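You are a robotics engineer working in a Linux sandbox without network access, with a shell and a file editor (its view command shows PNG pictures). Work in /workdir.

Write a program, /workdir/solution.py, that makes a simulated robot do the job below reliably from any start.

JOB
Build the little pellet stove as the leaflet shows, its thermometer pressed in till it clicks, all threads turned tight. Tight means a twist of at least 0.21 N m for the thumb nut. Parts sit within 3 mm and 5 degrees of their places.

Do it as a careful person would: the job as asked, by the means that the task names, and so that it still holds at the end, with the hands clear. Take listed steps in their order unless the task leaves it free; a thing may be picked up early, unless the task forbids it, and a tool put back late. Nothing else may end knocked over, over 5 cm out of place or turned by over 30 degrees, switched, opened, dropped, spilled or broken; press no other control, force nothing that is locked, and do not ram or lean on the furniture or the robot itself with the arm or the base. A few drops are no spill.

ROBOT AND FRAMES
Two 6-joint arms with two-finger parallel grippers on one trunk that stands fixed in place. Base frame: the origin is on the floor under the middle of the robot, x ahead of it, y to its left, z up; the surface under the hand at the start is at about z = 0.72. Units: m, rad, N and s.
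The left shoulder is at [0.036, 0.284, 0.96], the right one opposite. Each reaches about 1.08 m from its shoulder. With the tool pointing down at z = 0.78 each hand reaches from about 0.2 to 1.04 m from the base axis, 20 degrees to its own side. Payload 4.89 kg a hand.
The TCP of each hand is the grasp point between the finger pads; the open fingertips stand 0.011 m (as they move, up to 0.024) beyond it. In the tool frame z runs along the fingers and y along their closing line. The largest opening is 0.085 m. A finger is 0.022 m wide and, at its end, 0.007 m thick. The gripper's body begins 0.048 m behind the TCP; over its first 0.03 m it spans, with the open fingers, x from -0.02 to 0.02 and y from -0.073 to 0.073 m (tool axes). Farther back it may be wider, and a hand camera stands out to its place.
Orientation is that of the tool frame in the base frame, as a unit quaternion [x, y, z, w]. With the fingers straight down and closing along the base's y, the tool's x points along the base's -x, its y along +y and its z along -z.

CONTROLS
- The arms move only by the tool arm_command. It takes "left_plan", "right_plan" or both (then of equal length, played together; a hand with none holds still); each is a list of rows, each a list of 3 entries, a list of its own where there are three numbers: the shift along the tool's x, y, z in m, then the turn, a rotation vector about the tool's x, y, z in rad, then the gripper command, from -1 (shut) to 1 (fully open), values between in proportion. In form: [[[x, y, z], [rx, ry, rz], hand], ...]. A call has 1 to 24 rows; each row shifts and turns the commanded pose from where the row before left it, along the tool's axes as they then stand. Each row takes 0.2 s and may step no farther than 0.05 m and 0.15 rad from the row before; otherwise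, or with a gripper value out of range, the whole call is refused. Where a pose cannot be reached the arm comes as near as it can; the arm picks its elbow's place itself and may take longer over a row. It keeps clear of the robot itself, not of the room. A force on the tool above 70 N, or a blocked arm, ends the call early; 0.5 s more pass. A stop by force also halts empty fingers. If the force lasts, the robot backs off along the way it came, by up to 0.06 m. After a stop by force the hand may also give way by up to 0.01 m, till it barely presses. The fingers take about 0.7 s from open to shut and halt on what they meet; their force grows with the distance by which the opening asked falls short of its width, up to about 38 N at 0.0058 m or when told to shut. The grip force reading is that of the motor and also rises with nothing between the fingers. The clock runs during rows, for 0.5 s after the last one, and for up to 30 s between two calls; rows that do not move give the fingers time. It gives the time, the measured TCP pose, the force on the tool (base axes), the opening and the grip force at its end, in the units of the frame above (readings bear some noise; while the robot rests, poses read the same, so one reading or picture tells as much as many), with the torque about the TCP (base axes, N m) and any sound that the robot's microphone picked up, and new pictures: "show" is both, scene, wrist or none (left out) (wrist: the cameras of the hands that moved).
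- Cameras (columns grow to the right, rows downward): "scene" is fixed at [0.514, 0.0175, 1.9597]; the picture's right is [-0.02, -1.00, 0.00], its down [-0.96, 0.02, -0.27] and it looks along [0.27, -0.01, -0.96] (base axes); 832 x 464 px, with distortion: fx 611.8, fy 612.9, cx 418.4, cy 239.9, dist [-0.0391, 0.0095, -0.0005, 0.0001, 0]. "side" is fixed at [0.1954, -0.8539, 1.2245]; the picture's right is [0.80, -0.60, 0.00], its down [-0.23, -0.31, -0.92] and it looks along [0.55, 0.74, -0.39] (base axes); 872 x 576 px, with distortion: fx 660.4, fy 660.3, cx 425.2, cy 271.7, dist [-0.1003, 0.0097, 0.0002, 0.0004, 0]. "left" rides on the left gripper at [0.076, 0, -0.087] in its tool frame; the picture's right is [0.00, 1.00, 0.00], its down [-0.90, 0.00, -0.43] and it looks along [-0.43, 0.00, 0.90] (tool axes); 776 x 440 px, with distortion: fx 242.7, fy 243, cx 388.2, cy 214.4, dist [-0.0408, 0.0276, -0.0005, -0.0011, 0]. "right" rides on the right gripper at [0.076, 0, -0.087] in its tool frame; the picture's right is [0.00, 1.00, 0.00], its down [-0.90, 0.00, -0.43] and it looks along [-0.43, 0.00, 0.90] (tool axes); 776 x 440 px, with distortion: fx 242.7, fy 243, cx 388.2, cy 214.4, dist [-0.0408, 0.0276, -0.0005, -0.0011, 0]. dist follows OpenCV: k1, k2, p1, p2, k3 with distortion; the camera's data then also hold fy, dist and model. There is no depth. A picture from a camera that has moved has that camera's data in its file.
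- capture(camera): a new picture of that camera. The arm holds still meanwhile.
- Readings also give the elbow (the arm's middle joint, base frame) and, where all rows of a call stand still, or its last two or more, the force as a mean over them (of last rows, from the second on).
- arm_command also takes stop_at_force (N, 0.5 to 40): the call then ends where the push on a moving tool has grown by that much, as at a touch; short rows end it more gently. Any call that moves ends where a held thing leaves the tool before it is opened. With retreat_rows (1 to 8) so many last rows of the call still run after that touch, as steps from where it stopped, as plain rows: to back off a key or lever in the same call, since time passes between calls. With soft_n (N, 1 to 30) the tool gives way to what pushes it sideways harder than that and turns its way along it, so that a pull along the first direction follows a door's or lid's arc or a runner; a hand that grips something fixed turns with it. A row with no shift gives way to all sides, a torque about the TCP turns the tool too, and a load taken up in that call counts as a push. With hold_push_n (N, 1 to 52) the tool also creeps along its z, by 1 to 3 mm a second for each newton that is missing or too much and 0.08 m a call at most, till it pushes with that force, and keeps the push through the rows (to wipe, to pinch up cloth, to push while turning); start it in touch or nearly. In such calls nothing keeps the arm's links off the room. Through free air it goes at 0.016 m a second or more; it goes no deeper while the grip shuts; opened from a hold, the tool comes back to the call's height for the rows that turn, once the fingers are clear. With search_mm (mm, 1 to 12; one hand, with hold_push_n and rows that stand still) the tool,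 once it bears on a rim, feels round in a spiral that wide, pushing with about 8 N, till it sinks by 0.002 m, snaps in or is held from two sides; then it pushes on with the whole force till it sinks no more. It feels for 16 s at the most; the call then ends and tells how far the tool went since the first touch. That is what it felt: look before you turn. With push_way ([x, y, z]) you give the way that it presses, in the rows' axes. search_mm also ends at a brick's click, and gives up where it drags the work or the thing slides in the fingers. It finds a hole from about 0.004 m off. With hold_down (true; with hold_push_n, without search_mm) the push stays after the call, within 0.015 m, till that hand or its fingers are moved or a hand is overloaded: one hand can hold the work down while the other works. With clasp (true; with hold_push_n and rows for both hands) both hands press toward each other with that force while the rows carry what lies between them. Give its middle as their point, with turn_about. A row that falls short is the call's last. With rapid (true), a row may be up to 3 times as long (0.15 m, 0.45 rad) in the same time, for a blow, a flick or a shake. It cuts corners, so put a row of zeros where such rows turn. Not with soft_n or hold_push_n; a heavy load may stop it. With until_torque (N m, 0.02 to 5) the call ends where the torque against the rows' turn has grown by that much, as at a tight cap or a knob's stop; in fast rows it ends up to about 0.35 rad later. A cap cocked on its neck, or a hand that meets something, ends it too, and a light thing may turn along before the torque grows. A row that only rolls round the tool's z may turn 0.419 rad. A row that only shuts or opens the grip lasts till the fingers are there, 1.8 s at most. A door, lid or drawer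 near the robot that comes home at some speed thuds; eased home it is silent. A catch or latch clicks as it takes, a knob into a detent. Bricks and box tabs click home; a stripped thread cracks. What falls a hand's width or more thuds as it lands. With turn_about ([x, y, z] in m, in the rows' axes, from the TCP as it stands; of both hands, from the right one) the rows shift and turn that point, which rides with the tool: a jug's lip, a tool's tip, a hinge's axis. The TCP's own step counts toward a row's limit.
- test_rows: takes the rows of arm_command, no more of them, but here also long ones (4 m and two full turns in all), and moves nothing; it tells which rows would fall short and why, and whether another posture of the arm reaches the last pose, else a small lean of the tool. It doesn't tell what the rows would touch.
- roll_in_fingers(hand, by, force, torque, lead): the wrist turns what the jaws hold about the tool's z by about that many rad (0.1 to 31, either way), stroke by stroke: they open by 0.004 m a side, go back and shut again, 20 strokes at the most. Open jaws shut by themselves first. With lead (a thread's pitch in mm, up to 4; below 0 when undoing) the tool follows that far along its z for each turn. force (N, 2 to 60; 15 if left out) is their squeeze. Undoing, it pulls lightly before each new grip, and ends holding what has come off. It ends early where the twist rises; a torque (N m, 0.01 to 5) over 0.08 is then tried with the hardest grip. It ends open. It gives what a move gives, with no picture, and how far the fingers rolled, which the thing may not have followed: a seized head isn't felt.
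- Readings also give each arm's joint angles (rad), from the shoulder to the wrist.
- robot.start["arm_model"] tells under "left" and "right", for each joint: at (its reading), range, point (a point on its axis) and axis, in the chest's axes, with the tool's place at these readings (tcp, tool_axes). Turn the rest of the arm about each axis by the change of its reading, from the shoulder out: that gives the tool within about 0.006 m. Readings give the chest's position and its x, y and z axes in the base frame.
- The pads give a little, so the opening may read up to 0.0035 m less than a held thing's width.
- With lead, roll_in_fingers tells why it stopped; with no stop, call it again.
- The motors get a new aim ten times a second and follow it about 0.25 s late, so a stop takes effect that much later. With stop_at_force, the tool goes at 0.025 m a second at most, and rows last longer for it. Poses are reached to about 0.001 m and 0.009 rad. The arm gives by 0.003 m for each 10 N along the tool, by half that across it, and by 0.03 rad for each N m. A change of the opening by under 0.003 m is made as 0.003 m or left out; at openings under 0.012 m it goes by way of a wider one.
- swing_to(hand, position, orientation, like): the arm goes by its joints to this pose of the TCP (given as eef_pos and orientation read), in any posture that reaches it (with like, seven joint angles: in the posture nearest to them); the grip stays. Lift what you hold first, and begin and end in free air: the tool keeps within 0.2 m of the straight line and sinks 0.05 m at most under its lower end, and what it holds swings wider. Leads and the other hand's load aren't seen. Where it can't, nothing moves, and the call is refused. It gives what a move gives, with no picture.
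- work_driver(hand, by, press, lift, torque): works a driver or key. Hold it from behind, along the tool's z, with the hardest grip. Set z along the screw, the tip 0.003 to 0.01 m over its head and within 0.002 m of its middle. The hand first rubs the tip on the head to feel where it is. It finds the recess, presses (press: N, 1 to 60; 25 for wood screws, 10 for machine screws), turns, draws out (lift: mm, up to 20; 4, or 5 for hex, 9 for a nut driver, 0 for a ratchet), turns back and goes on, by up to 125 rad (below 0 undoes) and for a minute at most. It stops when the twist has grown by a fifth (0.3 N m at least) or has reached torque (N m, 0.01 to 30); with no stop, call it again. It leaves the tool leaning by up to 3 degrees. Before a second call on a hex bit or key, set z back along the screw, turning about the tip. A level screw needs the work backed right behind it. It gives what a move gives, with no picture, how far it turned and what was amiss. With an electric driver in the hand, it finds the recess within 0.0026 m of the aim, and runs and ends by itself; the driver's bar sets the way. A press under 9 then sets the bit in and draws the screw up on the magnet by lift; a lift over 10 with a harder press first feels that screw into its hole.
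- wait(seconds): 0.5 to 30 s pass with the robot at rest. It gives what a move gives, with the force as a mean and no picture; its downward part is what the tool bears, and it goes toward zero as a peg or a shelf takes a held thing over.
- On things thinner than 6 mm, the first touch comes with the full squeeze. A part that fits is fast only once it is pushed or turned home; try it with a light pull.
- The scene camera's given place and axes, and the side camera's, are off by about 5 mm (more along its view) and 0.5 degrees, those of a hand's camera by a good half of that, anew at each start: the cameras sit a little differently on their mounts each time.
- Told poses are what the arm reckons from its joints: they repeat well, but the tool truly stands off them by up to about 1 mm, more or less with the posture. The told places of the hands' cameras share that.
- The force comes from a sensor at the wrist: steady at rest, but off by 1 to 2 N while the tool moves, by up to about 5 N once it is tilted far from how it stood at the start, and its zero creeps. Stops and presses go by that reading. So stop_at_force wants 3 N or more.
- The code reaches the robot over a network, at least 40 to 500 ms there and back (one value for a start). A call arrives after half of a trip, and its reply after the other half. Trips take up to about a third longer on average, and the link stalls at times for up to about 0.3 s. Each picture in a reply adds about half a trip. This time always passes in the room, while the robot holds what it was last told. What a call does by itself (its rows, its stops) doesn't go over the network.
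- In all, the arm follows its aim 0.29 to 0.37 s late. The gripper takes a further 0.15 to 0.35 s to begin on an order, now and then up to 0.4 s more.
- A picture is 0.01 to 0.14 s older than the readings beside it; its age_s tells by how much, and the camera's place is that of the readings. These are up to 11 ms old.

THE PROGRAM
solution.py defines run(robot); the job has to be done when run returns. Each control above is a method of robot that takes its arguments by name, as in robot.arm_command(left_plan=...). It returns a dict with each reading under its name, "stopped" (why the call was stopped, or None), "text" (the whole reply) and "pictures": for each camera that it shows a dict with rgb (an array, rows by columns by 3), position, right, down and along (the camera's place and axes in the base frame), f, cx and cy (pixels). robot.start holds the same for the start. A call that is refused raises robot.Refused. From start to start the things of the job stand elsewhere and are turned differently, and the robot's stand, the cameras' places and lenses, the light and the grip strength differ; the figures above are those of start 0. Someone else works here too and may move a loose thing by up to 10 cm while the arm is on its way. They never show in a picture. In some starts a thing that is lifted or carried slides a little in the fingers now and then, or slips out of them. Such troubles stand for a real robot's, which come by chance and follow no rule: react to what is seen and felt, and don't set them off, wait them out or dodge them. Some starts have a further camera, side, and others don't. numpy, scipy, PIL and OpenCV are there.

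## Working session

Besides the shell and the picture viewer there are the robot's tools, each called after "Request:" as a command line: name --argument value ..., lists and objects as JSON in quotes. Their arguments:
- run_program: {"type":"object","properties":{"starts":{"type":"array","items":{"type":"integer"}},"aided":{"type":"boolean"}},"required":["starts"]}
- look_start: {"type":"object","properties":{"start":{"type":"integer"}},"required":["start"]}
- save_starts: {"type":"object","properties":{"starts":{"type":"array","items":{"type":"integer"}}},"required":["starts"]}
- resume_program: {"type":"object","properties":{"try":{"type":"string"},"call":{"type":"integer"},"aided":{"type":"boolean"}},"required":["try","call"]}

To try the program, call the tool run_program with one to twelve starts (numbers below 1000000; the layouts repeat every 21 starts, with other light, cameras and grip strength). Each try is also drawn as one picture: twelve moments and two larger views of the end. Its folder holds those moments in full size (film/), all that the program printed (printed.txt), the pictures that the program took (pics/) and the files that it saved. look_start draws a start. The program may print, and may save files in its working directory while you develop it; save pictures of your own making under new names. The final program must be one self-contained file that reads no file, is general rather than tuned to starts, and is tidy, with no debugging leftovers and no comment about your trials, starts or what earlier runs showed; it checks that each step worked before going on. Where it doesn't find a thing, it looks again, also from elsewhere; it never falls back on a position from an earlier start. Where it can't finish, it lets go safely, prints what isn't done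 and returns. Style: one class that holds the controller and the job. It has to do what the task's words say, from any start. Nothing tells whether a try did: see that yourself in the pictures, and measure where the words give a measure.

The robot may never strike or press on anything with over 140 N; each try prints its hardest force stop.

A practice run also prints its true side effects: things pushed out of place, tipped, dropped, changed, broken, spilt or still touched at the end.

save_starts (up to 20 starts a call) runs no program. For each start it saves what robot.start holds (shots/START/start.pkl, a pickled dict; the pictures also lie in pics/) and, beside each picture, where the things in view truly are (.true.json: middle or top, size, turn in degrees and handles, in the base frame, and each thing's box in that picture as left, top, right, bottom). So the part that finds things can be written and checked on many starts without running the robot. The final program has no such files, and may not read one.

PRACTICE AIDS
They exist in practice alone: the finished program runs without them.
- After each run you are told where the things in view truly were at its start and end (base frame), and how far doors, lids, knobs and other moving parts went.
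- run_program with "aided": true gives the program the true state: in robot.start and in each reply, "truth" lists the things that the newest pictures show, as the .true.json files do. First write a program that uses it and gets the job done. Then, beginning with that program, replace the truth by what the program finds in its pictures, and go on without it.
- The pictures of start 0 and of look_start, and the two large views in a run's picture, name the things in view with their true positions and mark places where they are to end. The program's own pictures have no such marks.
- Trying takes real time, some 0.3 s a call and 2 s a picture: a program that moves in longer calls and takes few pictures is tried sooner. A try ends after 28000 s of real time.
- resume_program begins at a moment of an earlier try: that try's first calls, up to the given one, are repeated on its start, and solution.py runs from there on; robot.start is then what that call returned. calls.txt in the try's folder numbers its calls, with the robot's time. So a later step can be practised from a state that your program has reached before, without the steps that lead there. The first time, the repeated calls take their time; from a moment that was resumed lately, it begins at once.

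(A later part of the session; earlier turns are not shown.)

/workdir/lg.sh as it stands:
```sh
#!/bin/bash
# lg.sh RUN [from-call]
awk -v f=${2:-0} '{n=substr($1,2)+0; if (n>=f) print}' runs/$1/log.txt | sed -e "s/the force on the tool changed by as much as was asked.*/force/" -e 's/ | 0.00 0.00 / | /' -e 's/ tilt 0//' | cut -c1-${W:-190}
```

```bash
cd /workdir && cat src/f_job.py src/g_seat.py src/z_dev.py tmp/z1.py
```

```text
    # ------------------------------------------------------------ planning

    def opening_for(self, hand, thing, pose, grasp, margins, least):
        """The widest of these openings with which the hand comes clear to a grasp of the thing at this pose."""
        tool = pose @ grasp.pose
        way = [tool @ frame(Z * -back) for back in np.linspace(0, BACK, 4)] + [shifted(tool, Z * LIFT)]
        for opening in np.minimum(WIDEST, grasp.width + np.array(margins)):
            if self.clearance(hand, way, opening, without=[thing]) > least:
                return opening
        return None

    def pickings(self, thing, pose, most_lean):
        """The ways to take a thing that lies at this pose, the easiest first."""
        ways = []
        for hand, grasp in product(SIDES, grasps(thing.name)):
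            arm = grasp.lean <= most_lean and posture(hand, pose @ grasp.pose)
            if arm:
                ways.append((grasp.cost + arm.strain + 0.3 * bearing(hand, pose[:3, 3])[1], hand, grasp))
        for _, hand, grasp in sorted(ways, key=lambda way: way[0]):
            arm = arm_balls(hand, pose @ grasp.pose)
            if np.min(distance(thing.shape, carry(inverse(pose), arm[:, :3])) - arm[:, 3]) > 0.003:
                yield hand, grasp

    def plan(self, thing, goals, pose=None, most_lean=9.0, above=0.04, look_ahead=False):
        """A hand, a grasp and one of the goals, such that the thing can be taken and put there; None if there is none."""
        pose = thing.pose if pose is None else pose
        for hand, grasp in self.pickings(thing, pose, most_lean):
            arms = [(posture(hand, shifted(goal @ grasp.pose, Z * above)), goal) for goal in goals]
            ends = [goal for arm, goal in sorted((a for a in arms if a[0] and a[0].strain < 0.4), key=lambda a: a[0].strain)]
            opening = ends and self.opening_for(hand, thing, pose, grasp, (0.03, 0.018, 0.01), 0.002)
            for goal in ends if opening else ():
                if look_ahead or self.opening_for(hand, thing, goal, grasp, (RELEASE,), 0.0005):
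                    return Record(hand=hand, grasp=grasp, opening=opening, goal=goal)
        return None

    @staticmethod
    def alike(name, pose):
        """The poses in which the part looks just as in this one."""
        sides = LIKE_SIDES.get(name, 1)
        return [pose @ frame(turn=Z * 2 * np.pi * k / sides) for k in range(sides)]

    # ------------------------------------------------------------ handling

    def take(self, thing, make_plan):
        """Grips a thing as make_plan says, following it if it has been moved. Gives the plan; None if there is none."""
        for _ in range(8):
            if not thing.known:
                self.search(thing)
            plan, expected = make_plan(), thing.pose
            if not plan:
                return None
            LOG('take', thing.name, plan.hand, 'lean', round(np.degrees(plan.grasp.lean)), 'open', round(plan.opening, 3)) #D
            self.use(plan.hand)
            self.opening[self.hand] = plan.opening
            self.travel(thing.pose @ plan.grasp.pose @ frame(Z * -BACK))
            if not self.find_near(thing, self.look()):
                thing.known = False
            elif (apart(thing.pose, expected) < 0.012 and angle_between(thing.pose, expected) < 0.12
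                  and self.opening_for(self.hand, thing, thing.pose, plan.grasp, [plan.opening - plan.grasp.width], 0.001)
                  and self.close_on(thing, plan.grasp)):
                return plan
        raise RuntimeError(f'the {thing.name} could not be gripped')

    def close_on(self, thing, grasp):
        """Goes in to the grasp and shuts the fingers. If the thing isn't there, backs out again."""
        opening, tool = self.opening[self.hand], thing.pose @ grasp.pose
        self.move(tool @ frame(Z * -0.04))
        if not self.move(tool, 0.005, stop_at_force=8):
            pose, sureness = self.rate(thing, self.look(), thing.pose)
            LOG('  last look', round(sureness, 2), POSE(inverse(thing.pose) @ pose), 'tool', POSE(inverse(tool) @ self.tool)) #D
            if sureness > 0.25 and apart(pose, thing.pose) < 0.004:
                self.set_fingers(0.0)
                LOG('  width', self.width) #D
                if abs(self.width - grasp.width) < 0.0028:
                    slide = carry(inverse(self.tool), tool[:3, 3]) * (1, 0, 1)
                    self.load, self.in_hand, self.held_width = thing, frame(slide) @ inverse(grasp.pose), self.width
                    self.taken_from = thing.pose
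                    return True
                self.set_fingers(opening)
        LOG('  backing out', self.reply['stopped']) #D
        self.move(tool @ frame(Z * -BACK))
        return False

    def lift(self, height=LIFT):
        self.move(shifted(self.tool, unit(self.load.pose[:3, 2] * (self.load.name in PLATE_PLACES) + 0.01 * Z) * height), 0.006)

    def check_hold(self, view):
        """Finds how the load truly sits between the fingers."""
        load, pivot = self.load, self.tool @ frame(Z * (fingertip(self.width) - 0.008))
        slack = 0.003, 0.0005, 0.003, 0.005, 0.05, 0.005
        pose, share = fit([view], load.shape, load.pose, slack, (), (6, 4, 3, 2, 1.5), pivot=pivot)
        LOG('  hold', round(share, 2), POSE(inverse(pivot) @ pose @ inverse(load.pose) @ pivot), 'F', self.force) #D
        if share > 0.3:
            load.pose, self.in_hand = pose, inverse(self.tool) @ pose

    def back_off(self):
        self.move(drawn_in(self.hand, self.tool @ frame(Z * -BACK)))

    def put_down(self, goal):
        """Sets the load on the table."""
        thing = self.load
        self.travel(shifted(goal, Z * 0.03) @ inverse(self.in_hand))
        self.check_hold(self.look())
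        self.move(shifted(goal, Z * 0.004) @ inverse(self.in_hand), 0.005, stop_at_force=6)
        self.move(shifted(goal, Z * -0.004) @ inverse(self.in_hand), CREEPING, stop_at_force=4)
        self.release(self.held_width + 0.012)
        thing.pose = goal
        self.back_off()
        thing.known = self.find_near(thing, self.look())

    def park(self, thing, is_handy, keep_clear=()):
        """Moves a part to the nearest free spot from which it can be fitted."""
        def make_plan():
            taken = [footprint(t.shape, [t.pose], 0.035) for t in self.things if t is not thing and t.known]
            spots = carry(self.table, [(x, y, 0) for x in np.arange(-0.36, 0.2, 0.03) for y in np.arange(-0.54, 0.55, 0.03)])
            turns = [0] if thing.name in ROUND else np.radians([0, 30, -30, 60, -60, 90, -90, 120, -120, 150, -150, 180])
            for spot, turn in product(sorted(spots, key=lambda spot: size(spot - thing.pose[:3, 3])), turns):
                pose = flat(*spot[:2], yaw_of(thing.pose) + turn)
                own = footprint(thing.shape, [pose], 0)
                inside = np.all(abs(carry(inverse(self.table), np.c_[own[:, 0], 0 * own[:, 0, 0]])[:, :2]) < np.add(TABLE_HALF, -0.04))
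                if inside and not any(overlap(own, other) for other in (*taken, *keep_clear)) and is_handy(pose):
                    plan = self.plan(thing, self.alike(thing.name, pose))
                    if plan:
                        return plan
            return None

        plan = self.take(thing, make_plan)
        if not plan:
            raise RuntimeError(f'the {thing.name} is out of reach')
        LOG('park', thing.name, POSE(plan.goal)) #D
        self.lift()
        self.put_down(plan.goal)

    # ------------------------------------------------------------ the base

    def is_handy(self, thing, base_pose, pose):
        """Whether a part at this pose can be taken upright and brought to its places on a base at that pose."""
        goals = [self.alike(thing.name, base_pose @ step.place) for step in STEPS if step.name == thing.name]
        return all(self.plan(thing, each, pose, 0.0, look_ahead=True) for each in goals)

    def work_place(self):
        """The place nearest to the base's own where upright hands reach every seat, and the parts in the way there."""
        home, options = self.base.pose, []
        loose = [t for t in self.things if t is not self.base]
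        takers = {t.name: {hand for hand in SIDES if all(bearing(hand, o.pose[:3, 3])[1] < 1.08 for o in self.named(t.name))}
                  for t in loose}
        for length, angle in product(np.arange(0, 0.3, 0.015), np.radians(np.arange(-20, 21, 5))):
            pose = home @ frame((-length * np.cos(angle), length * np.sin(angle), 0))
            cost = length + 0.05 * abs(angle)
            for step in STEPS:
                tool = pose @ step.place @ frame(Z * (step.above + SHAPES[step.name].high[2]))
                hands = {hand for hand in SIDES if (arm := posture(hand, tool @ DOWN)) and arm.elbow > 0.45}
                cost += 0 if hands & takers[step.name] else 0.15 if hands else 1
            blockers = []
            for thing in loose if length else ():
                fixed = thing.name in ('stand', 'rack', 'hood', *PLATE_PLACES)
                if overlap(footprint(self.base.shape, [home, pose], 0.008 if fixed else 0.025), footprint(thing.shape, [thing.pose], 0)):
                    cost += 9 if fixed else 0.2 if thing.name == 'thermometer' else 0.06
                    blockers.append(thing)
            options.append((cost, pose, blockers))
        cost, pose, blockers = min(options, key=lambda option: option[0])
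        LOG('work place', round(cost, 2), POSE(pose), [t.name for t in blockers]) #D
        return pose, blockers

    def draw_near(self):
        """Draws the base toward the robot if some seat is beyond the reach of an upright hand."""
        goal, blockers = self.work_place()
        if apart(goal, self.base.pose) < 0.005:
            return
        lane = footprint(self.base.shape, [self.base.pose, goal], 0.045)
        for thing in blockers:
            self.park(thing, partial(self.is_handy, thing, goal), [lane])
        plan = self.take(self.base, lambda: self.plan(self.base, [goal], most_lean=0.3, look_ahead=True))
        if not plan:
            raise RuntimeError('the base is out of reach')
        self.move(goal @ inverse(self.in_hand), 0.006)
        LOG('  dragged', self.force, self.reply['stopped']) #D
        self.release(plan.opening)
        self.base.pose = ground_of(self.base.pose)
        self.back_off()
        self.find_base()

    def push_back(self, home):
        """Pushes the stove back to where the base stood, with the shut fingers on the front edge of its plate."""
        for _ in range(6):
            way = carry(inverse(self.base.pose), home[:3, 3])[:2]
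            if way[0] < 0.012:
                break
            offset = np.clip(-0.14 * way[1] / way[0], -0.03, 0.03)
            tips = frame((-0.147, offset, 0.0235), Y * -0.6) @ DOWN @ frame((0.011, 0, -fingertip(0.0)))
            stop = self.base.pose @ frame((*way * min(1, 0.09 / way[0]), 0))
            start, end = self.base.pose @ frame(X * -0.015) @ tips, stop @ frame(X * 0.006) @ tips
            hands = [h for h in self.hands_for(end[:3, 3]) if posture(h, end) and self.clearance(h, [start], 0.0) > 0.004]
            if not hands:
                raise RuntimeError('no hand gets behind the stove to push it back')
            self.use(hands[0])
            self.set_fingers(0.0)
            self.travel(start @ frame(Z * -0.04))
            self.move(start, 0.005, stop_at_force=8)
            self.move(end, 0.005)
            LOG('  pushed', self.force, self.reply['stopped'], POSE(inverse(end) @ self.tool)) #D
            self.move_stove(self.base, ground_of(self.tool @ inverse(tips)))
            self.move(shifted(self.tool, -0.02 * self.base.pose[:3, 0]), 0.005)
            self.back_off()
            self.find_stove()
        LOG('back', POSE(inverse(home) @ self.base.pose)) #D

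    def move_stove(self, part, pose):
        """Notes a new pose of a part of the stove, which the others share."""
        change = pose @ inverse(part.pose)
        for thing in self.things:
            if thing.seated:
                thing.pose = change @ thing.pose

    def find_stove(self):
        self.find_base()

    # ------------------------------------------------------------ the steps

    def parent_of(self, step):
        return self.named(step.on)[0]

    def seat_of(self, step):
        """The pose that a step's part is to have, going by what it sits on."""
        parent = self.parent_of(step)
        return parent.pose @ inverse(parent.place) @ step.place

    def misfit(self, step, pose):
        """How far a pose is from the step's seat: the shift and the angle."""
        seat = self.seat_of(step)
        angle = (np.arccos(min(1.0, pose[:3, 2] @ seat[:3, 2])) if step.name in ROUND
                 else min(angle_between(pose, each) for each in self.alike(step.name, seat)))
        return carry(inverse(seat), pose[:3, 3]), angle

    def fetch(self, step):
        """Takes a part for the step, by way of a handier spot if need be. Gives its turn on the seat."""
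        def make_plan(thing):
            goals = self.alike(step.name, shifted(self.seat_of(step), Z * step.drop))
            return self.plan(thing, goals, most_lean=step.most_lean, above=step.above)

        def effort(thing):
            plan = thing.known and make_plan(thing)
            return plan.grasp.cost - plan.opening - 9 * overlap(*(footprint(t.shape, [t.pose], 0) for t in (thing, self.base))) if plan else 9

        loose = [thing for thing in self.named(step.name) if not thing.seated]
        thing = min(loose, key=effort) if len(loose) > 1 else loose[0]
        plan = self.take(thing, partial(make_plan, thing))
        if not plan:
            self.park(thing, lambda pose: self.plan(thing, self.alike(step.name, shifted(self.seat_of(step), Z * step.drop)), pose, 0.0, step.above))
            plan = self.take(thing, partial(make_plan, thing))
        if not plan:
            raise RuntimeError(f'the {step.name} can not be brought to its place')
        self.lift(LIFT if thing.pose[2, 3] < TABLE + 0.02 else step.above)
        return frame(turn=Z * yaw_of(inverse(self.seat_of(step)) @ plan.goal))

    def check_parent(self, step, view):
        """Brings the pose of what the step's part sits on up to date, if enough of it shows."""
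        parent = self.parent_of(step)
        others = self.scenery(parent)
        if visible_edges(view, parent.shape, parent.pose, others).part > 0.1:
            slack = 0.001, 0.001, 0.0003, 0, 0, 0.005 * (parent.name not in ROUND)
            pose, share = fit([view], parent.shape, parent.pose, slack, others)
            LOG('  parent', parent.name, round(share, 2), POSE(inverse(parent.pose) @ pose)) #D
            if share > 0.3:
                self.move_stove(parent, pose)

    def sight(self, step):
        view = self.look()
        self.check_hold(view)
        self.check_parent(step, view)

    def height_over(self, step):
        return self.misfit(step, self.load.pose)[0][2] - step.drop

    def lower(self, step):
        """Lowers the load till it touches, and tells whether it has reached its seat."""
        down = -self.seat_of(step)[:3, 2]
        self.move(shifted(self.tool, down * (self.height_over(step) + (0.0 if step.drop else 0.004))), 0.0015, stop_at_force=4)
        LOG('  lowered', round(self.height_over(step) * 1e3, 1), 'F', self.force, 'M', self.reply[f'{self.hand}_moment'], self.misfit(step, self.load.pose)[0] * 1e3) #D
        return self.height_over(step) < 0.002

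    def feel_for_seat(self, step):
        """Feels round for the opening with the load on its rim."""
        way = -self.seat_of(step)[:3, 2] @ self.tool[:3, :3]
        self.stand(hold_push_n=8, search_mm=3, push_way=way.tolist())
        LOG('  searched', round(self.height_over(step) * 1e3, 1), 'F', self.force, self.misfit(step, self.load.pose)[0] * 1e3, self.reply['text'].splitlines()[-1]) #D

    def insert(self, step, turn):
        """Brings the load over its seat by sight and into it by feel."""
        def over(height):
            return self.seat_of(step) @ frame(Z * height) @ turn

        self.travel(over(step.above) @ inverse(self.in_hand))
        self.sight(step)
        for _ in range(3):
            self.move(over(step.depth + 0.008) @ inverse(self.in_hand), 0.005, stop_at_force=6)
            self.sight(step)
            self.settle(over(step.depth + 0.004))
            if not self.lower(step) and step.name not in ('nut', 'thermometer'):
                self.feel_for_seat(step)
                if self.height_over(step) > 0.002:
                    self.lower(step)
            self.check_hold(self.look())
            shift, angle = self.misfit(step, self.load.pose)
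            LOG('  before release', shift * 1e3, round(np.degrees(angle), 1)) #D
            if step.name in ('nut', 'thermometer') or (shift[2] - step.drop < 0.003 and angle < 0.05):
                return
            self.move(shifted(self.tool, Z * (step.depth + 0.008 - self.height_over(step))), 0.003)
        raise RuntimeError(f'the {step.name} does not go into its place')

    def check_seat(self, thing, step):
        """Looks whether the part sits where it should."""
        view = self.look()
        self.check_parent(step, view)
        others = self.scenery(thing)
        slack = 0.002, 0.002, 0.003, 0.04, 0.04, 0.02 * (step.name not in ROUND)
        pose, share = fit([view], thing.shape, thing.pose, slack, others, (8, 4, 2.5, 1.5))
        shift, angle = self.misfit(step, pose)
        LOG('  seat', step.name, round(share, 2), round(colour_match([view], thing.shape, pose, others), 2), shift * 1e3, round(np.degrees(angle), 1), TRUE(step.name, pose)) #D
        thing.seated, thing.place = True, step.place
        thing.pose = self.seat_of(step) @ frame(shift)

    def install(self, step):
        turn = self.fetch(step)
        thing = self.load
        self.insert(step, turn)
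        self.release(self.held_width + RELEASE)
        thing.pose = shifted(thing.pose, Z * -step.drop)
        self.back_off()
        self.check_seat(thing, step)

    def recover(self):
        """Gets the hand clear after a setback, and sets down what it still holds."""
        if self.load:
            self.lift()
            self.put_down(ground_of(self.taken_from))
        else:
            self.set_fingers(max(self.width, self.opening[self.hand]))

    def do_step(self, step):
        for _ in range(5):
            try:
                return self.install(step)
            except RuntimeError as setback:
                print(f'{setback}; trying again')
                LOG('SETBACK', setback); SAVE(self, 'setback') #D
                self.recover()
        raise RuntimeError(f'the {step.name} could not be fitted')



import pickle, time, os, json
np.set_printoptions(precision=3, suppress=True, linewidth=200)
DEV = Record(robot=None, calls=0, truth=[], t0=time.time(), log=None)
NAMES = {'fire brick': 'brick', 'flame guard': 'guard', 'stove front': 'front', 'fire grate': 'grate', 'stove hood': 'hood', 'chimney pipe': 'chimney', 'rain cowl': 'cowl', 'pellet hopper': 'hopper', 'hopper lid': 'lid', 'thumb nut': 'nut', 'stove thermometer': 'thermometer', 'thermometer block': 'stand'}
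def LOG(*a):
    if DEV.log is None: DEV.log = open('log.txt', 'a', buffering=1)
    print(f'[{DEV.calls}]', *a, file=DEV.log)
def POSE(p):
    return '-' if p is None else '(%.1f %.1f %.1f | %.2f %.2f %.2f)' % (*(p[:3, 3] * 1e3), *np.degrees(turn_of(p)))
def TRUE(name, pose):
    c = [t for t in DEV.truth if NAMES.get(t['name']) == name]
    if not c or pose is None: return ''
    sh = SHAPES[name]; mid = carry(pose, (sh.low + sh.high) / 2 + Z * 0.005 * (name == 'cowl'))
    t = min(c, key=lambda t: size(mid - t['centre']))
    return 'err %s tilt %s yaw %s' % (((mid - t['centre']) * 1e3).round(1), t['tilt'], t['yaw'])
class Counting:
    def __init__(s, r): s.r = r; s.start = r.start; DEV.truth = r.start.get('truth', [])
    def __getattr__(s, n):
        f = getattr(s.r, n)
        def g(**k):
            DEV.calls += 1; out = f(**k); DEV.truth = out.get('truth') or DEV.truth
            if n != 'capture' and (out.get('stopped') or 'sound' in out.get('text', '').lower() or n != 'arm_command'):
                LOG('   *', n, {a: b for a, b in k.items() if 'plan' not in a}, out.get('stopped'), [l for l in out['text'].splitlines() if not l.startswith(('left_', 'right_', 'chest', 'time'))][:4])
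            return out
        return g
def SAVE(b, tag):
    d = {k: v for k, v in b.__dict__.items() if k not in ('robot', 'reply')}
    pickle.dump((DEV.calls, d), open(f'state_{DEV.calls}.pkl', 'wb')); LOG('== checkpoint', tag, 't', b.reply['time'], 'real', round(time.time() - DEV.t0))
def LOAD(robot, path):
    b = StoveBuilder(Counting(robot)); DEV.calls, d = pickle.load(open(path, 'rb')); b.__dict__.update(d); b.note(robot.start)
    for t in b.things: t.shape = SHAPES[t.name]
    return b
def run(robot):
    b = StoveBuilder(Counting(robot))
    b.survey(); SAVE(b, 'survey'); home = b.home = b.base.pose
    b.draw_near(); SAVE(b, 'near')
    for h in SIDES: b.calibrate(h)
    SAVE(b, 'calibrated')
    for k, st in enumerate(STEPS[:7]):
        b.do_step(st); SAVE(b, f'step {k} {st.name}')
    b.rest()
```

View /workdir/start0/pics/000_scene.png

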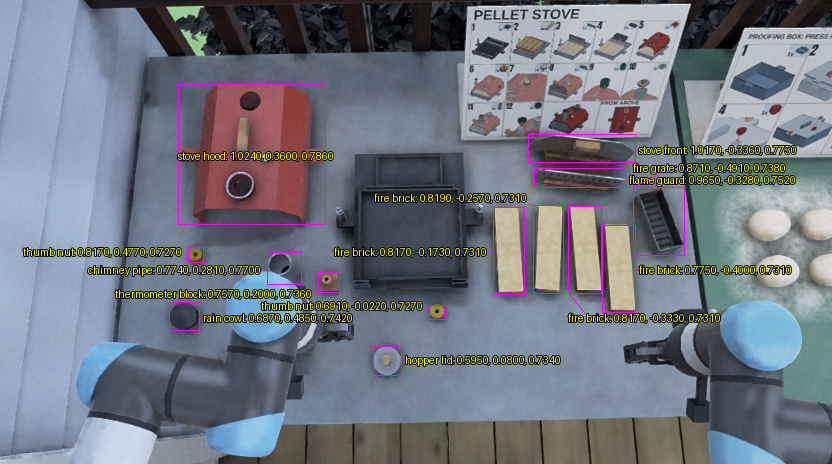

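View /workdir/start0/pics/000_side.png

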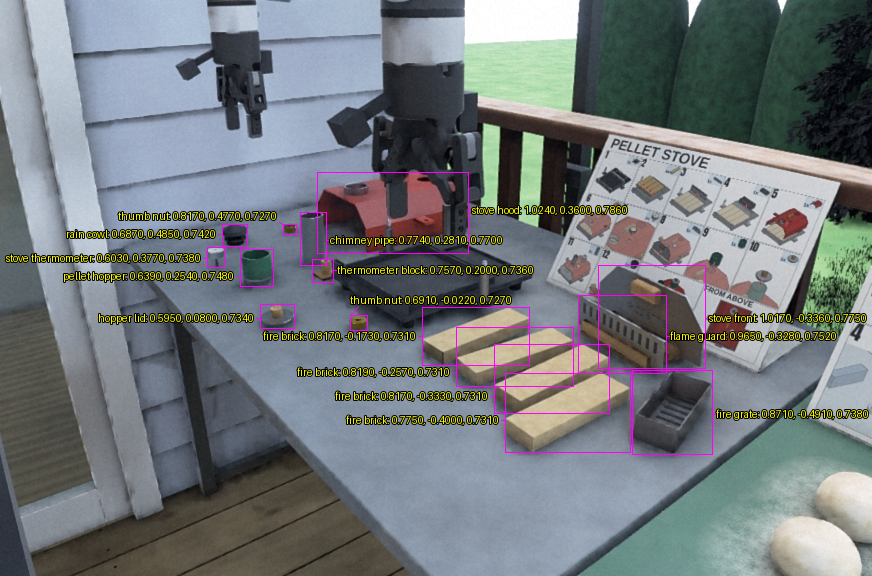

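```bash
cd /workdir && ls runs/017_start38 runs/017_start38/pics | head -120; ./lg.sh 017_start38; cat dev.py mont.py zoom.py
```

```text
runs/017_start38:
calls.txt
film
film.png
log.txt
pics
printed.txt
solution.py
state_118.pkl
state_162.pkl
state_184.pkl
state_25.pkl
state_42.pkl
state_61.pkl
state_79.pkl
state_8.pkl
state_97.pkl

runs/017_start38/pics:
000_left.json
000_left.png
000_right.json
000_right.png
000_scene.json
000_scene.png
000_side.json
000_side.png
003_scene.json
003_scene.png
007_right.json
007_right.png
010_scene.json
010_scene.png
013_left.json
013_left.png
015_left.json
015_left.png
018_left.json
018_left.png
021_left.json
021_left.png
025_right.json
025_right.png
028_right.json
028_right.png
031_right.json
031_right.png
033_right.json
033_right.png
037_right.json
037_right.png
041_right.json
041_right.png
046_right.json
046_right.png
049_right.json
049_right.png
053_right.json
053_right.png
056_right.json
056_right.png
059_right.json
059_right.png
062_right.json
062_right.png
067_right.json
067_right.png
070_right.json
070_right.png
076_right.json
076_right.png
079_right.json
079_right.png
081_right.json
081_right.png
085_right.json
085_right.png
090_right.json
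090_right.png
092_right.json
092_right.png
097_right.json
097_right.png
100_right.json
100_right.png
103_right.json
103_right.png
106_right.json
106_right.png
111_right.json
111_right.png
113_right.json
113_right.png
118_right.json
118_right.png
121_right.json
121_right.png
124_right.json
124_right.png
127_right.json
127_right.png
133_right.json
133_right.png
135_right.json
135_right.png
142_right.json
142_right.png
145_right.json
145_right.png
147_right.json
147_right.png
150_scene.json
150_scene.png
152_right.json
152_right.png
154_scene.json
154_scene.png
156_right.json
156_right.png
158_scene.json
[3] search base
[3]   find base 0.65 of [0.65 0.65 0.65 0.35 0.35] (737.0 84.9 720.0 | -0.46) 
[3] table (2.2 -7.1 0.0 | -0.07) 0.5
[6]   find base 0.65 of [0.65] (737.0 77.3 720.0 | -0.45) 
[6] table (1.3 1.2 0.0 | -0.10) 0.46
[8]   find hood 0.55 of [0.55 0.4  0.28 0.4  0.55] (941.7 442.3 720.0 | 162.79) err [ 4.4 -5.7 -0.3] yaw 73.0
[8]   find full rack 0.59 of [0.59 0.59 0.32 0.25 0.26] (865.8 -208.6 720.0 | -6.24) 
[8]   find brick 0.69 of [0.69 0.58 0.6 ] (675.7 -372.7 720.0 | -0.30) err [-2.3 -0.7  0. ] yaw -90.0
[8]   find brick 0.83 of [0.58 0.6  0.83] (451.3 -279.3 720.0 | -64.91) err [-0.7 -0.3  0. ] yaw 26.0
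[8]   find brick 0.60 of [0.58 0.6  0.6 ] (695.6 -162.5 720.0 | -3.87) err [-0.4 -1.5  0. ] yaw -94.0
[8]   find brick 0.58 of [0.58 0.57 0.57] (679.7 -275.3 720.0 | -3.83) err [-1.3 -1.3  0. ] yaw -94.0
[8]   find grate 0.56 of [0.56 0.56 0.19] (632.4 -460.9 720.0 | 70.80) err [-3.6 -0.9  0. ] yaw 161.0
[8]   find hopper 0.61 of [0.61 0.3  0.6 ] (408.2 223.1 720.0 | -0.54) err [ 3.2 -1.9  0.5] yaw -67.0
[8]   find nut 0.64 of [0.64 0.55 0.27] (559.8 208.5 720.0 | -0.54) err [ 2.8 -2.5  0.5] yaw 2.0
[8]   find nut 0.55 of [0.55 0.27] (732.2 568.6 720.0 | -0.54) err [ 7.2 -5.4  0.5] yaw -80.0
[8]   find stand 0.60 of [0.6  0.18 0.17] (610.1 247.7 720.0 | -0.79) 
[8]   find lid 0.41 of [0.41 0.25 0.26] (560.6 388.1 720.0 | -0.54) err [18.6 -5.9 -0.5] yaw -158.0
[8]   find thermometer 0.65 of [0.65 0.4  0.4 ] (534.1 506.7 720.0 | -0.54) err [ 5.1 -5.3  0.3] yaw 134.0
[8]   find cowl 0.68 of [0.68 0.26 0.28] (640.4 613.5 720.0 | -0.54) err [ 7.5 -5.5  0.5] yaw -41.0
[8]   find chimney 0.59 of [0.59 0.36 0.3 ] (437.6 324.9 720.0 | -0.54) err [ 4.6 -1.1  0. ] yaw -80.0
[8] == checkpoint survey t 23.8 real 66
[8] work place 0.0 (737.0 77.3 720.0 | -0.45) []
[8] == checkpoint near t 23.8 real 71
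[16] calibrated left 4 0.72 (-1.9 1.5 1.5 | -0.10 -0.16 0.04) (735.6 79.6 720.0 | -0.02)
[25] calibrated right 4 0.72 (2.3 1.2 0.6 | 0.20 0.27 -0.28) (735.9 80.4 720.0 | -0.07)
[25] == checkpoint calibrated t 92.4 real 115
[25] take brick right lean 0 open 0.08
[27]   find brick 0.91 of [0.91] (678.8 -371.4 720.0 | -0.10) err [0.8 0.6 0. ] yaw -90.0
[30]   last look 0.9 (0.1 -0.2 0.0 | 0.10) tool (0.3 -0.2 0.3 | 0.11 -0.11 0.13)
[31]   width 0.0501
[34]   hold 0.91 (-0.2 0.2 0.8 | -0.02 0.16 -0.14) F [ 0.  -0.4 -3.2]
[34]   parent base 0.64 (0.4 0.0 -0.2 | 0.09)
[36]   hold 0.93 (0.2 0.1 0.0 | -0.01 0.11 -0.05) F [ 0.  -0.5 -3.3]
[36]   parent base 0.59 (-0.2 0.3 0.1 | -0.03)
[37]     miss (-0.1 -0.2 0.4 | 0.02 0.04 -0.14)
[38]   lowered -0.1 F [-0.4  0.2 -3.2] M [-0.02, -0.04, 0.02] [ 0.181 -0.085  2.863]
[39]   hold 0.9 (-0.3 -0.1 -0.3 | -0.01 -0.03 0.01) F [-0.2  0.2 -3.1]
[39]   before release [ 0.511 -0.082  3.292] 0.2
[42]   parent base 0.68 (0.2 -0.3 0.0 | -0.01)
[42]   seat brick 1.0 0.93 [ 0.174 -0.104  0.199] 0.4 err [ 1.5 -0.3  0.1] yaw -90.0
[42] == checkpoint step 0 brick t 131.5 real 146
[42] take brick right lean 0 open 0.08
[44]   find brick 0.80 of [0.8] (453.3 -279.2 720.0 | -64.48) err [ 1.3 -0.2  0. ] yaw 26.0
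[47]   last look 0.68 (0.4 0.3 0.0 | 0.01) tool (0.3 0.4 0.5 | 0.23 -0.28 0.10)
[48]   width 0.0501
[51]   hold 0.92 (-0.8 -0.0 1.1 | -0.01 0.47 -0.10) F [ 0.1  0.2 -3.9]
[51]   parent base 0.59 (0.0 -0.1 0.1 | -0.02)
[53]   hold 0.92 (0.1 0.1 -0.1 | -0.00 -0.05 -0.01) F [-0.1  0.1 -3.9]
[53]   parent base 0.59 (0.1 -0.7 0.1 | 0.09)
[56]     miss (-0.3 -0.0 -0.7 | 0.24 -0.04 0.06)
[57]   lowered 0.3 F [ 0.7  0.1 -3. ] M [-0.01, 0.12, 0.02] [0.168 0.267 3.324]
[58]   hold 0.92 (0.0 -0.1 -0.1 | -0.00 -0.01 0.03) F [ 0.5  0.2 -3. ]
[58]   before release [0.064 0.208 3.386] 0.2
[61]   parent base 0.66 (-0.3 0.4 0.1 | -0.10)
[61]   seat brick 1.0 0.96 [ 0.131 -0.237 -0.155] 0.3 err [1.2 0.5 0. ] yaw 90.0
[61] == checkpoint step 1 brick t 170.0 real 178
[61] take brick right lean 0 open 0.08
[63]   find brick 0.90 of [0.9] (696.8 -160.6 720.0 | -3.84) err [0.8 0.4 0. ] yaw -94.0
[66]   last look 0.82 (0.3 -0.2 0.0 | 0.02) tool (-0.2 0.2 -0.6 | -0.23 -0.11 0.06)
[67]   width 0.0501
[70]   hold 0.8 (-0.3 -0.1 0.8 | -0.00 -0.08 0.01) F [ 0.1 -0.9 -3.3]
[70]   parent base 0.71 (0.3 0.1 -0.1 | 0.00)
[72]   hold 0.86 (0.1 0.3 0.2 | -0.02 0.10 -0.16) F [ 0.6 -0.1 -3.9]
[72]   parent base 0.63 (-0.2 0.2 -0.0 | -0.00)
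[74]     miss (0.5 -0.2 -0.6 | 0.25 -0.10 -0.25)
[75]   lowered 1.0 F [ 0.5 -0.6 -2.9] M [0.08, 0.09, 0.03] [ 0.018  0.09  12.022]
[76]   hold 0.91 (-0.0 -0.3 0.1 | 0.01 0.12 0.25) F [ 0.4 -0.6 -3. ]
[76]   before release [-0.005 -0.189 12.034] 0.4
[79]   parent base 0.64 (-0.2 -0.1 -0.2 | -0.03)
[79]   seat brick 0.99 0.95 [-0.182 -0.378 -1.024] 0.6 err [ 0.7  0.4 -1.2] yaw -90.0
[79] == checkpoint step 2 brick t 204.4 real 207
[79] take brick right lean 0 open 0.08
[81]   find brick 0.84 of [0.84] (682.2 -273.9 720.0 | -3.66) err [1.2 0.1 0. ] yaw -94.0
[84]   last look 0.7 (0.0 -0.3 0.0 | -0.00) tool (0.1 0.4 0.6 | -0.00 -0.11 0.01)
[85]   width 0.0501
[88]   hold 0.67 (-0.0 0.3 1.3 | -0.01 -0.20 -0.12) F [ 0.3 -0.4 -3.9]
[88]   parent base 0.64 (0.4 0.4 0.1 | 0.07)
[90]   hold 0.85 (0.1 -0.3 -0.1 | 0.01 0.11 -0.00) F [ 0.   0.  -3.7]
[90]   parent base 0.66 (-0.1 -0.5 0.2 | 0.00)
[92]     miss (-0.2 0.0 -0.4 | 0.12 0.02 -0.20)
[93]   lowered 0.1 F [ 0.5 -0.6 -3.7] M [0.09, 0.1, 0.02] [-0.039 -0.051 11.076]
[94]   hold 0.91 (0.1 0.2 0.0 | -0.01 0.05 0.02) F [ 0.5 -0.6 -3.7]
[94]   before release [-0.12  0.14 10.94] 0.3
[97]   parent base 0.65 (-0.2 0.2 -0.3 | -0.01)
[97]   seat brick 0.88 0.91 [-0.343  0.057 -3.5  ] 0.8 err [ 0.9 -0.2 -3.6] yaw -90.0
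[97] == checkpoint step 3 brick t 240.2 real 239
[97] take guard right lean 0 open 0.033
[99]   find guard 0.70 of [0.7] (836.1 -201.9 726.0 | -0.15 -3.08 -5.75) err [ 0.7  0.2 -0. ] tilt 3 yaw -96.0
[102]   last look 0.61 (-0.2 0.1 0.0 | -0.03 -0.01 -0.57) tool (0.4 -0.1 -0.3 | 0.02 0.34 0.24)
[103]   width 0.0028
[107]   hold 0.81 (-0.2 0.5 -1.3 | 0.03 0.61 0.35) F [ 0.1 -0.7 -1.7]
[107]   parent base 0.74 (-0.3 -0.1 0.1 | -0.08)
[109]   hold 0.82 (-0.2 0.5 -1.0 | 0.03 1.22 0.10) F [ 0.7 -0.6 -1.4]
[109]   parent base 0.71 (0.5 -0.0 0.1 | -0.02)
[112]     miss (-0.0 -0.1 -0.0 | 0.03 0.18 0.08)
[113]    * arm_command {'stop_at_force': 4} stopped in row 12 (right hand): force
[113]   lowered 7.0 F [ 0.3 -0.4 -0.1] M [0.15, 0.03, -0.02] [0.036 0.574 6.97 ]
[114]   searched 1.2 F [ 2.9 -4.3  5.5] [ 0.698 -1.355  1.181] chest axes: [[1.0, 0.0, 0.0001], [0.0, 1.0, 0.0001], [-0.0001, -0.0001, 1.0]]
[115]   hold 0.79 (-0.1 -0.6 -0.5 | -0.05 0.83 -0.38) F [ 2.8 -4.4  5.4]
[115]   before release [-0.279 -0.69   2.375] 2.7
[118]   parent base 0.63 (-0.3 0.0 -0.0 | 0.07)
[118]   seat guard 0.93 0.6 [ 0.038 -0.779  3.706] 2.6 err [ 1.  -0.8  3.8] tilt 3 yaw 90.0
[118] == checkpoint step 4 guard t 298.9 real 308
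[118] take grate right lean 0 open 0.033
[120]   find grate 0.38 of [0.38] (635.7 -459.1 720.0 | 71.18) err [-0.3  0.9  0. ] yaw 161.0
[120]   find grate 0.38 of [0.38 0.37 0.28] (635.7 -459.2 720.0 | 71.19) err [-0.3  0.8  0. ] yaw 161.0
[120]   find grate 0.38 of [0.38 0.37 0.28] (635.7 -459.2 720.0 | 71.19) err [-0.3  0.8  0. ] yaw 161.0
[120] search grate
[122]   find grate 0.64 of [0.62 0.64 0.62] (632.7 -461.1 720.0 | 71.31) err [-3.3 -1.1  0. ] yaw 161.0
[122] take grate right lean 0 open 0.033
[124]   find grate 0.40 of [0.4] (635.4 -459.4 720.0 | 71.95) err [-0.6  0.6  0. ] yaw 161.0
[124]   find grate 0.38 of [0.38 0.3  0.27] (635.6 -459.4 720.0 | 71.74) err [-0.4  0.6  0. ] yaw 161.0
[124]   find grate 0.38 of [0.38 0.3  0.27] (635.6 -459.4 720.0 | 71.74) err [-0.4  0.6  0. ] yaw 161.0
[124] search grate
[126]   find grate 0.61 of [0.6  0.61 0.6 ] (632.4 -461.1 720.0 | 70.90) err [-3.6 -1.1  0. ] yaw 161.0
[126] take grate right lean 0 open 0.033
[128]   find grate 0.35 of [0.35] (634.2 -458.4 720.0 | 71.26) err [-1.8  1.6  0. ] yaw 161.0
[128]   find grate 0.36 of [0.36 0.34 0.24] (636.7 -459.4 720.0 | 71.16) err [0.7 0.6 0. ] yaw 161.0
[128]   find grate 0.36 of [0.36 0.34 0.24] (636.7 -459.4 720.0 | 71.16) err [0.7 0.6 0. ] yaw 161.0
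[128] search grate
[130]   find grate 0.63 of [0.61 0.63 0.62] (632.6 -461.1 720.0 | 71.03) err [-3.4 -1.1  0. ] yaw 161.0
[130] take grate right lean 0 open 0.033
[132]   find grate 0.38 of [0.38] (637.1 -459.6 720.0 | 71.13) err [1.1 0.4 0. ] yaw 161.0
[132]   find grate 0.38 of [0.38 0.28 0.23] (637.1 -459.5 720.0 | 71.02) err [1.1 0.5 0. ] yaw 161.0
[132]   find grate 0.38 of [0.38 0.28 0.26] (637.1 -459.5 720.0 | 71.02) err [1.1 0.5 0. ] yaw 161.0
[132] search grate
[134]   find grate 0.63 of [0.62 0.63 0.62] (632.5 -460.9 720.0 | 71.23) err [-3.5 -0.9  0. ] yaw 161.0
[134] take grate right lean 0 open 0.033
[136]   find grate 0.42 of [0.42] (636.9 -459.1 720.0 | 70.87) err [0.9 0.9 0. ] yaw 161.0
[139]   last look 0.36 (-0.1 0.5 0.0 | 0.69) tool (-0.6 -0.7 -0.8 | 0.23 -0.12 0.15)
[140]   width 0.0028
[144]   hold 0.53 (0.7 0.0 1.3 | -0.06 -0.39 0.00) F [ 0.4 -0.5 -1.7]
[144]   parent base 0.64 (-0.4 0.0 -0.1 | -0.08)
[146]   hold 0.53 (2.1 0.6 -0.2 | 0.00 4.86 -0.03) F [ 0.  -0.6 -1.4]
[146]   parent base 0.48 (-0.3 0.2 0.1 | -0.08)
[147]     miss (0.2 -0.2 0.4 | -0.17 -0.00 -0.00)
[148]    * arm_command {'stop_at_force': 4} stopped in row 10 (right hand): force
[148]   lowered 5.2 F [ 0.2 -0.5 -0.9] M [0.01, 0.02, -0.02] [-0.7    0.012  5.208]
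[149]   searched 3.3 F [-2.  -1.6  6. ] [-1.92   0.705  3.29 ] chest axes: [[1.0, 0.0, 0.0002], [0.0, 1.0, 0.0], [-0.0002, 0.0, 1.0]]
[150]    * arm_command {'stop_at_force': 4} stopped in row 5 (right hand): force
[150]   lowered 3.3 F [ 0.1 -0.4 -0.4] M [0.08, -0.07, -0.04] [-1.887  0.719  3.308]
[151]   hold 0.48 (2.7 0.5 -3.5 | 0.16 0.25 -0.15) F [-0.9 -0.7 -0.6]
[151]   before release [1.189 0.268 6.749] 1.3
[154]   hold 0.5 (-1.7 0.7 -0.6 | 0.08 -4.01 0.11) F [ 0.4 -0.3 -2.3]
[154]   parent base 0.64 (0.8 -0.2 0.1 | 0.09)
[155]     miss (0.1 0.3 -1.1 | 0.15 -0.10 0.16)
[156]    * arm_command {'stop_at_force': 4} stopped in row 6 (right hand): force
[156]   lowered 9.5 F [-0.3 -0.4 -0.6] M [0.01, -0.01, -0.01] [ 0.214 -0.274  9.46 ]
[157]    * arm_command {'hold_push_n': 8, 'search_mm': 3, 'push_way': [0.011999556016427396, -0.0019999260027384774, 0.9999260027378988]} stopped in row 2 (right hand): it sank and bears aga
[157]   searched 3.6 F [ 0.8 -0.7  0.1] [ 3.902 -0.383  3.65 ] stopped in row 2 (right hand): it sank and bears again, or is held from two sides; the commanded pose is now the measured one
[158]    * arm_command {'stop_at_force': 4} stopped in row 5 (right hand): force
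[158]   lowered 3.6 F [ 0.4 -0.9  0.6] M [0.09, -0.04, 0.01] [ 3.979 -0.373  3.65 ]
[159]   hold 0.63 (-1.3 0.2 0.7 | -0.15 -2.94 0.06) F [ 0.4 -1.   0.3]
[159]   before release [ 1.422 -0.613  2.568] 2.1
[162]   parent base 0.54 (-0.1 0.0 -0.1 | 0.05)
[162]   seat grate 0.61 0.78 [ 2.31  -0.479  2.006] 0.9 err [ 2.  -1.6  2.1] yaw -90.0
[162] == checkpoint step 5 grate t 429.3 real 445
[162] take hood left lean 0 open 0.047
[166]   find hood 0.60 of [0.6] (938.4 447.4 720.0 | 163.14) err [ 1.  -0.6 -0.3] yaw 73.0
[169]   last look 0.59 (0.2 0.3 0.0 | 0.10) tool (0.4 -0.2 0.6 | 0.32 -0.16 0.05)
[170]   width 0.0179
[174]   hold 0.73 (-2.0 -0.1 -0.0 | -0.09 0.58 -0.04) F [ 0.6 -0.9 -6.4]
[176]   hold 0.72 (0.2 -0.2 -0.1 | -0.03 -0.02 0.06) F [ 0.  -1.  -6.3]
[179]     miss (-0.2 0.0 -0.1 | -0.22 0.11 0.05)
[180]    * arm_command {'stop_at_force': 4} stopped in row 24 (left hand): force
[180]   lowered 0.4 F [ 1.6 -1.  -4.5] M [-0.02, 0.16, 0.04] [-0.156  0.284  0.377]
[181]   hold 0.66 (-0.0 0.3 -0.1 | -0.20 0.18 -0.12) F [ 1.2 -1.  -4.4]
[181]   before release [-0.401  0.704  0.547] 0.3
[184]   seat hood 0.75 0.8 [-0.311  0.329  0.239] 0.3 err [ 0.6 -0.4  0. ] yaw -90.0
[184] == checkpoint step 6 hood t 482.2 real 490
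import glob,json,os,sys,pickle,time
exec(''.join(open(f).read() for f in sorted(glob.glob('/workdir/src/[a-c]*.py'))))
from mont import mont
from zoom import zoom
np.set_printoptions(precision=4,suppress=True,linewidth=160)
MOUNT=frame((.076,0,-.0865)); MOUNT[:3,:3]=np.array([[0,1,0],[-.9029,0,-.4299],[-.4299,0,.9029]]).T
def newmount(k=1): return Record(fix=np.eye(4),slack=np.array([.003]*3+[.005]*3)*k)
def loadview(f,mount,hand=None):
    d=json.load(open(f[:-4]+'.json')); d['rgb']=cv2.imread(f)[...,::-1]
    v=make_view(d,mount,[]); v.file=f; v.tool=v.told@inverse(MOUNT)
    if hand is not None: v.hands=[(hand,v.tool)]
    return v
def draw(v,items,s=3,gain=1.0,pad=15,box=None,maxw=780):
    im=cv2.imread(v.file) if hasattr(v,'file') else (v.image-12).clip(0,255).astype('u1')[...,::-1]
    E=[(visible_edges(v,sh,p),p) for sh,p in items]; E=[(e,edge_pixels(e,p)[0]) for e,p in E if len(e.points)]
    if box is None:
        if not E: return im[:50,:50]
        A=np.vstack([p for e,p in E]); box=[*np.maximum(A.min(0)-pad,0).astype(int),*np.minimum(A.max(0)+pad,im.shape[1::-1]).astype(int)]
    s=min(s,maxw/(box[2]-box[0]),maxw*.75/(box[3]-box[1]))
    c=np.ascontiguousarray(zoom(im,box,s,gain,False))
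    for e,P in E:
        for p,sg in zip(P,e.sign):
            q=(p-box[:2]+.5)*s-.5; cv2.circle(c,tuple((q*8).astype(int)),6,(0,255,0) if sg else (0,255,255),-1,cv2.LINE_AA,3)
    return c
def fitdims(build,P,names,groups,mounts,iters=(4,3,3,2,2,1.5,1.5),prior=3.):
    """groups: list of dict(views,pose,slack); P in mm"""
    P=dict(P); P0=dict(P)
    for reach in iters:
        sh=build(P); J=[];r=[];w=[]
        dsh=[]
        for n in names:
            for eps in(1e-3,-1e-3):
                s2=build({**P,n:P[n]+eps})
                if len(s2.points)==len(sh.points): break
            dsh.append((s2,eps))
        N=len(names)+6*len(groups)+6*len(mounts)
        for gi,g in enumerate(groups):
            for v in g['views']:
                e=visible_edges(v,sh,g['pose'],g.get('others',()))
                if len(e.points)<5: continue
                eye=carry(inverse(g['pose']),camera_pose(v)[:3,3]); allp=outline_points(sh,eye)[0]
                from scipy.spatial import cKDTree
                idx=cKDTree(allp).query(e.points)[1]
                f,nm,cl=match_edges(e,g['pose'],reach)
                def m(pts,pose,cam): return np.sum((project(v,carry(inverse(cam)@pose,pts))-f)*nm,1)
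                cam=camera_pose(v); m0=m(e.points,g['pose'],cam); j=np.zeros((len(m0),N))
                for k,(s2,eps) in enumerate(dsh):
                    p2=outline_points(s2,eye)[0]
                    if len(p2)==len(allp): j[:,k]=(m(p2[idx],g['pose'],cam)-m0)/eps
                for k in range(6):
                    d=np.eye(6)[k]*1e-5; D=frame(d[:3],d[3:])
                    j[:,len(names)+6*gi+k]=(m(e.points,g['pose']@D,cam)-m0)/1e-5
                    for mi,mo in enumerate(mounts):
                        if mo is v.mount: j[:,len(names)+6*len(groups)+6*mi+k]=(m(e.points,g['pose'],cam@D)-m0)/1e-5
                J.append(j);r.append(m0);w.append(cl)
        J=np.vstack(J);r=np.concatenate(r);cl=np.concatenate(w)
        sp=np.concatenate([[prior]*len(names)]+[np.array(g['slack'])+1e-9 for g in groups]+[m.slack for m in mounts])
        x0=np.concatenate([[P[n]-P0[n] for n in names],np.zeros(6*len(groups))]+[np.r_[m.fix[:3,3],turn_of(m.fix)] for m in mounts])
        st=np.zeros(N)
        for _ in range(6):
            l=r+J@st; w=cl/(1+(l/(.35*reach))**2)**2; H=(J.T*w)@J+np.diag(sp**-2.); st=-np.linalg.solve(H,(J.T*w)@r+x0/sp**2)
        for k,n in enumerate(names): P[n]+=st[k]
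        for gi,g in enumerate(groups): g['pose']=g['pose']@frame(*st[len(names)+6*gi:][:6].reshape(2,3))
        for mi,mo in enumerate(mounts): mo.fix=mo.fix@frame(*st[len(names)+6*len(groups)+6*mi:][:6].reshape(2,3))
    l=r+J@st; sd=np.sqrt(np.diag(np.linalg.inv(H)))
    print('n',len(r),'share',np.mean(cl*(abs(l)<1)).round(3),'mad',np.median(abs(l[cl>.5])).round(3))
    print(', '.join(f'{n}={P[n]:.2f}'+('?' if sd[k]>.4 else '') for k,n in enumerate(names)))
    for g in groups: print('pose',g['pose'][:3,3],np.degrees(turn_of(g['pose'])).round(2))
    for m in mounts: print('mount',(m.fix[:3,3]*1e3).round(2),np.degrees(turn_of(m.fix)).round(2))
    return P
hand_model=gripper
import sys,cv2,numpy as np
def mont(files,out,cols=2,scale=1.0,crop=None):
    ims=[]
    for f in files:
        im=cv2.imread(f) if isinstance(f,str) else f
        if im is None: continue
        if crop: im=im[crop[1]:crop[3],crop[0]:crop[2]]
        im=cv2.resize(im,None,fx=scale,fy=scale,interpolation=cv2.INTER_CUBIC if scale>1 else cv2.INTER_AREA)
        if isinstance(f,str): cv2.putText(im,f[-28:],(3,14),0,0.45,(0,255,255),1)
        ims.append(im)
    h=max(i.shape[0] for i in ims); w=max(i.shape[1] for i in ims)
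    rows=(len(ims)+cols-1)//cols
    M=np.zeros((rows*h,cols*w,3),np.uint8)
    for k,i in enumerate(ims): M[(k//cols)*h:(k//cols)*h+i.shape[0],(k%cols)*w:(k%cols)*w+i.shape[1]]=i
    cv2.imwrite(out,M)
if __name__=='__main__':
    out=sys.argv[1]; cols=int(sys.argv[2]); sc=float(sys.argv[3]); fs=sys.argv[4:]
    crop=None
    if ',' in fs[0]: crop=[int(x) for x in fs[0].split(',')]; fs=fs[1:]
    mont(fs,out,cols,sc,crop)
import sys,cv2,numpy as np
def zoom(f,box,s,gain=1.0,grid=True):
    im=cv2.imread(f) if isinstance(f,str) else f
    x0,y0,x1,y1=box
    c=im[y0:y1,x0:x1].astype('f4')
    if gain!=1: c=255*(c/255*gain).clip(0,1)**.9
    c=cv2.resize(c,None,fx=s,fy=s,interpolation=cv2.INTER_CUBIC).clip(0,255).astype('u1')
    if grid:
        for x in range((x0+19)//20*20,x1,20):
            X=int((x-x0+.5)*s); cv2.line(c,(X,0),(X,8),(0,255,255)); cv2.putText(c,str(x),(X-10,20),0,.35,(0,255,255))
        for y in range((y0+19)//20*20,y1,20):
            Y=int((y-y0+.5)*s); cv2.line(c,(0,Y),(8,Y),(0,255,255)); cv2.putText(c,str(y),(9,Y+4),0,.35,(0,255,255))
    return c
```

```bash
cd /workdir && ls runs/017_start38/pics/*.png | tr '\n' ' ' | sed 's#runs/017_start38/pics/##g'; P=runs/017_start38/pics; python3 mont.py tmp/m.png 2 1.0 $P/103_right.png $P/106_right.png $P/111_right.png $P/113_right.png $P/118_right.png $P/121_right.png; cat runs/017_start38/calls.txt | sed -n 100,120p | cut -c1-200
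```

```text
000_left.png 000_right.png 000_scene.png 000_side.png 003_scene.png 007_right.png 010_scene.png 013_left.png 015_left.png 018_left.png 021_left.png 025_right.png 028_right.png 031_right.png 033_right.png 037_right.png 041_right.png 046_right.png 049_right.png 053_right.png 056_right.png 059_right.png 062_right.png 067_right.png 070_right.png 076_right.png 079_right.png 081_right.png 085_right.png 090_right.png 092_right.png 097_right.png 100_right.png 103_right.png 106_right.png 111_right.png 113_right.png 118_right.png 121_right.png 124_right.png 127_right.png 133_right.png 135_right.png 142_right.png 145_right.png 147_right.png 150_scene.png 152_right.png 154_scene.png 156_right.png 158_scene.png 160_right.png 162_scene.png 164_right.png 167_right.png 173_right.png 175_right.png 181_right.png 184_right.png 190_right.png 193_right.png 197_left.png 201_left.png 206_left.png 208_left.png 214_left.png 217_left.png 100 247.4 s arm_command
101 250.1 s arm_command
102 251.3 s arm_command
103 252.9 s arm_command
104 255.1 s arm_command
105 260.9 s arm_command
106 263.0 s arm_command
107 264.2 s arm_command
108 266.3 s arm_command
109 267.5 s arm_command
110 269.1 s arm_command
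111 270.2 s arm_command
112 271.4 s arm_command
113 274.3 s arm_command
114 292.0 s arm_command
115 293.1 s arm_command
116 295.4 s arm_command
117 297.7 s arm_command
118 298.9 s arm_command
119 304.8 s arm_command
120 306.0 s arm_command
```

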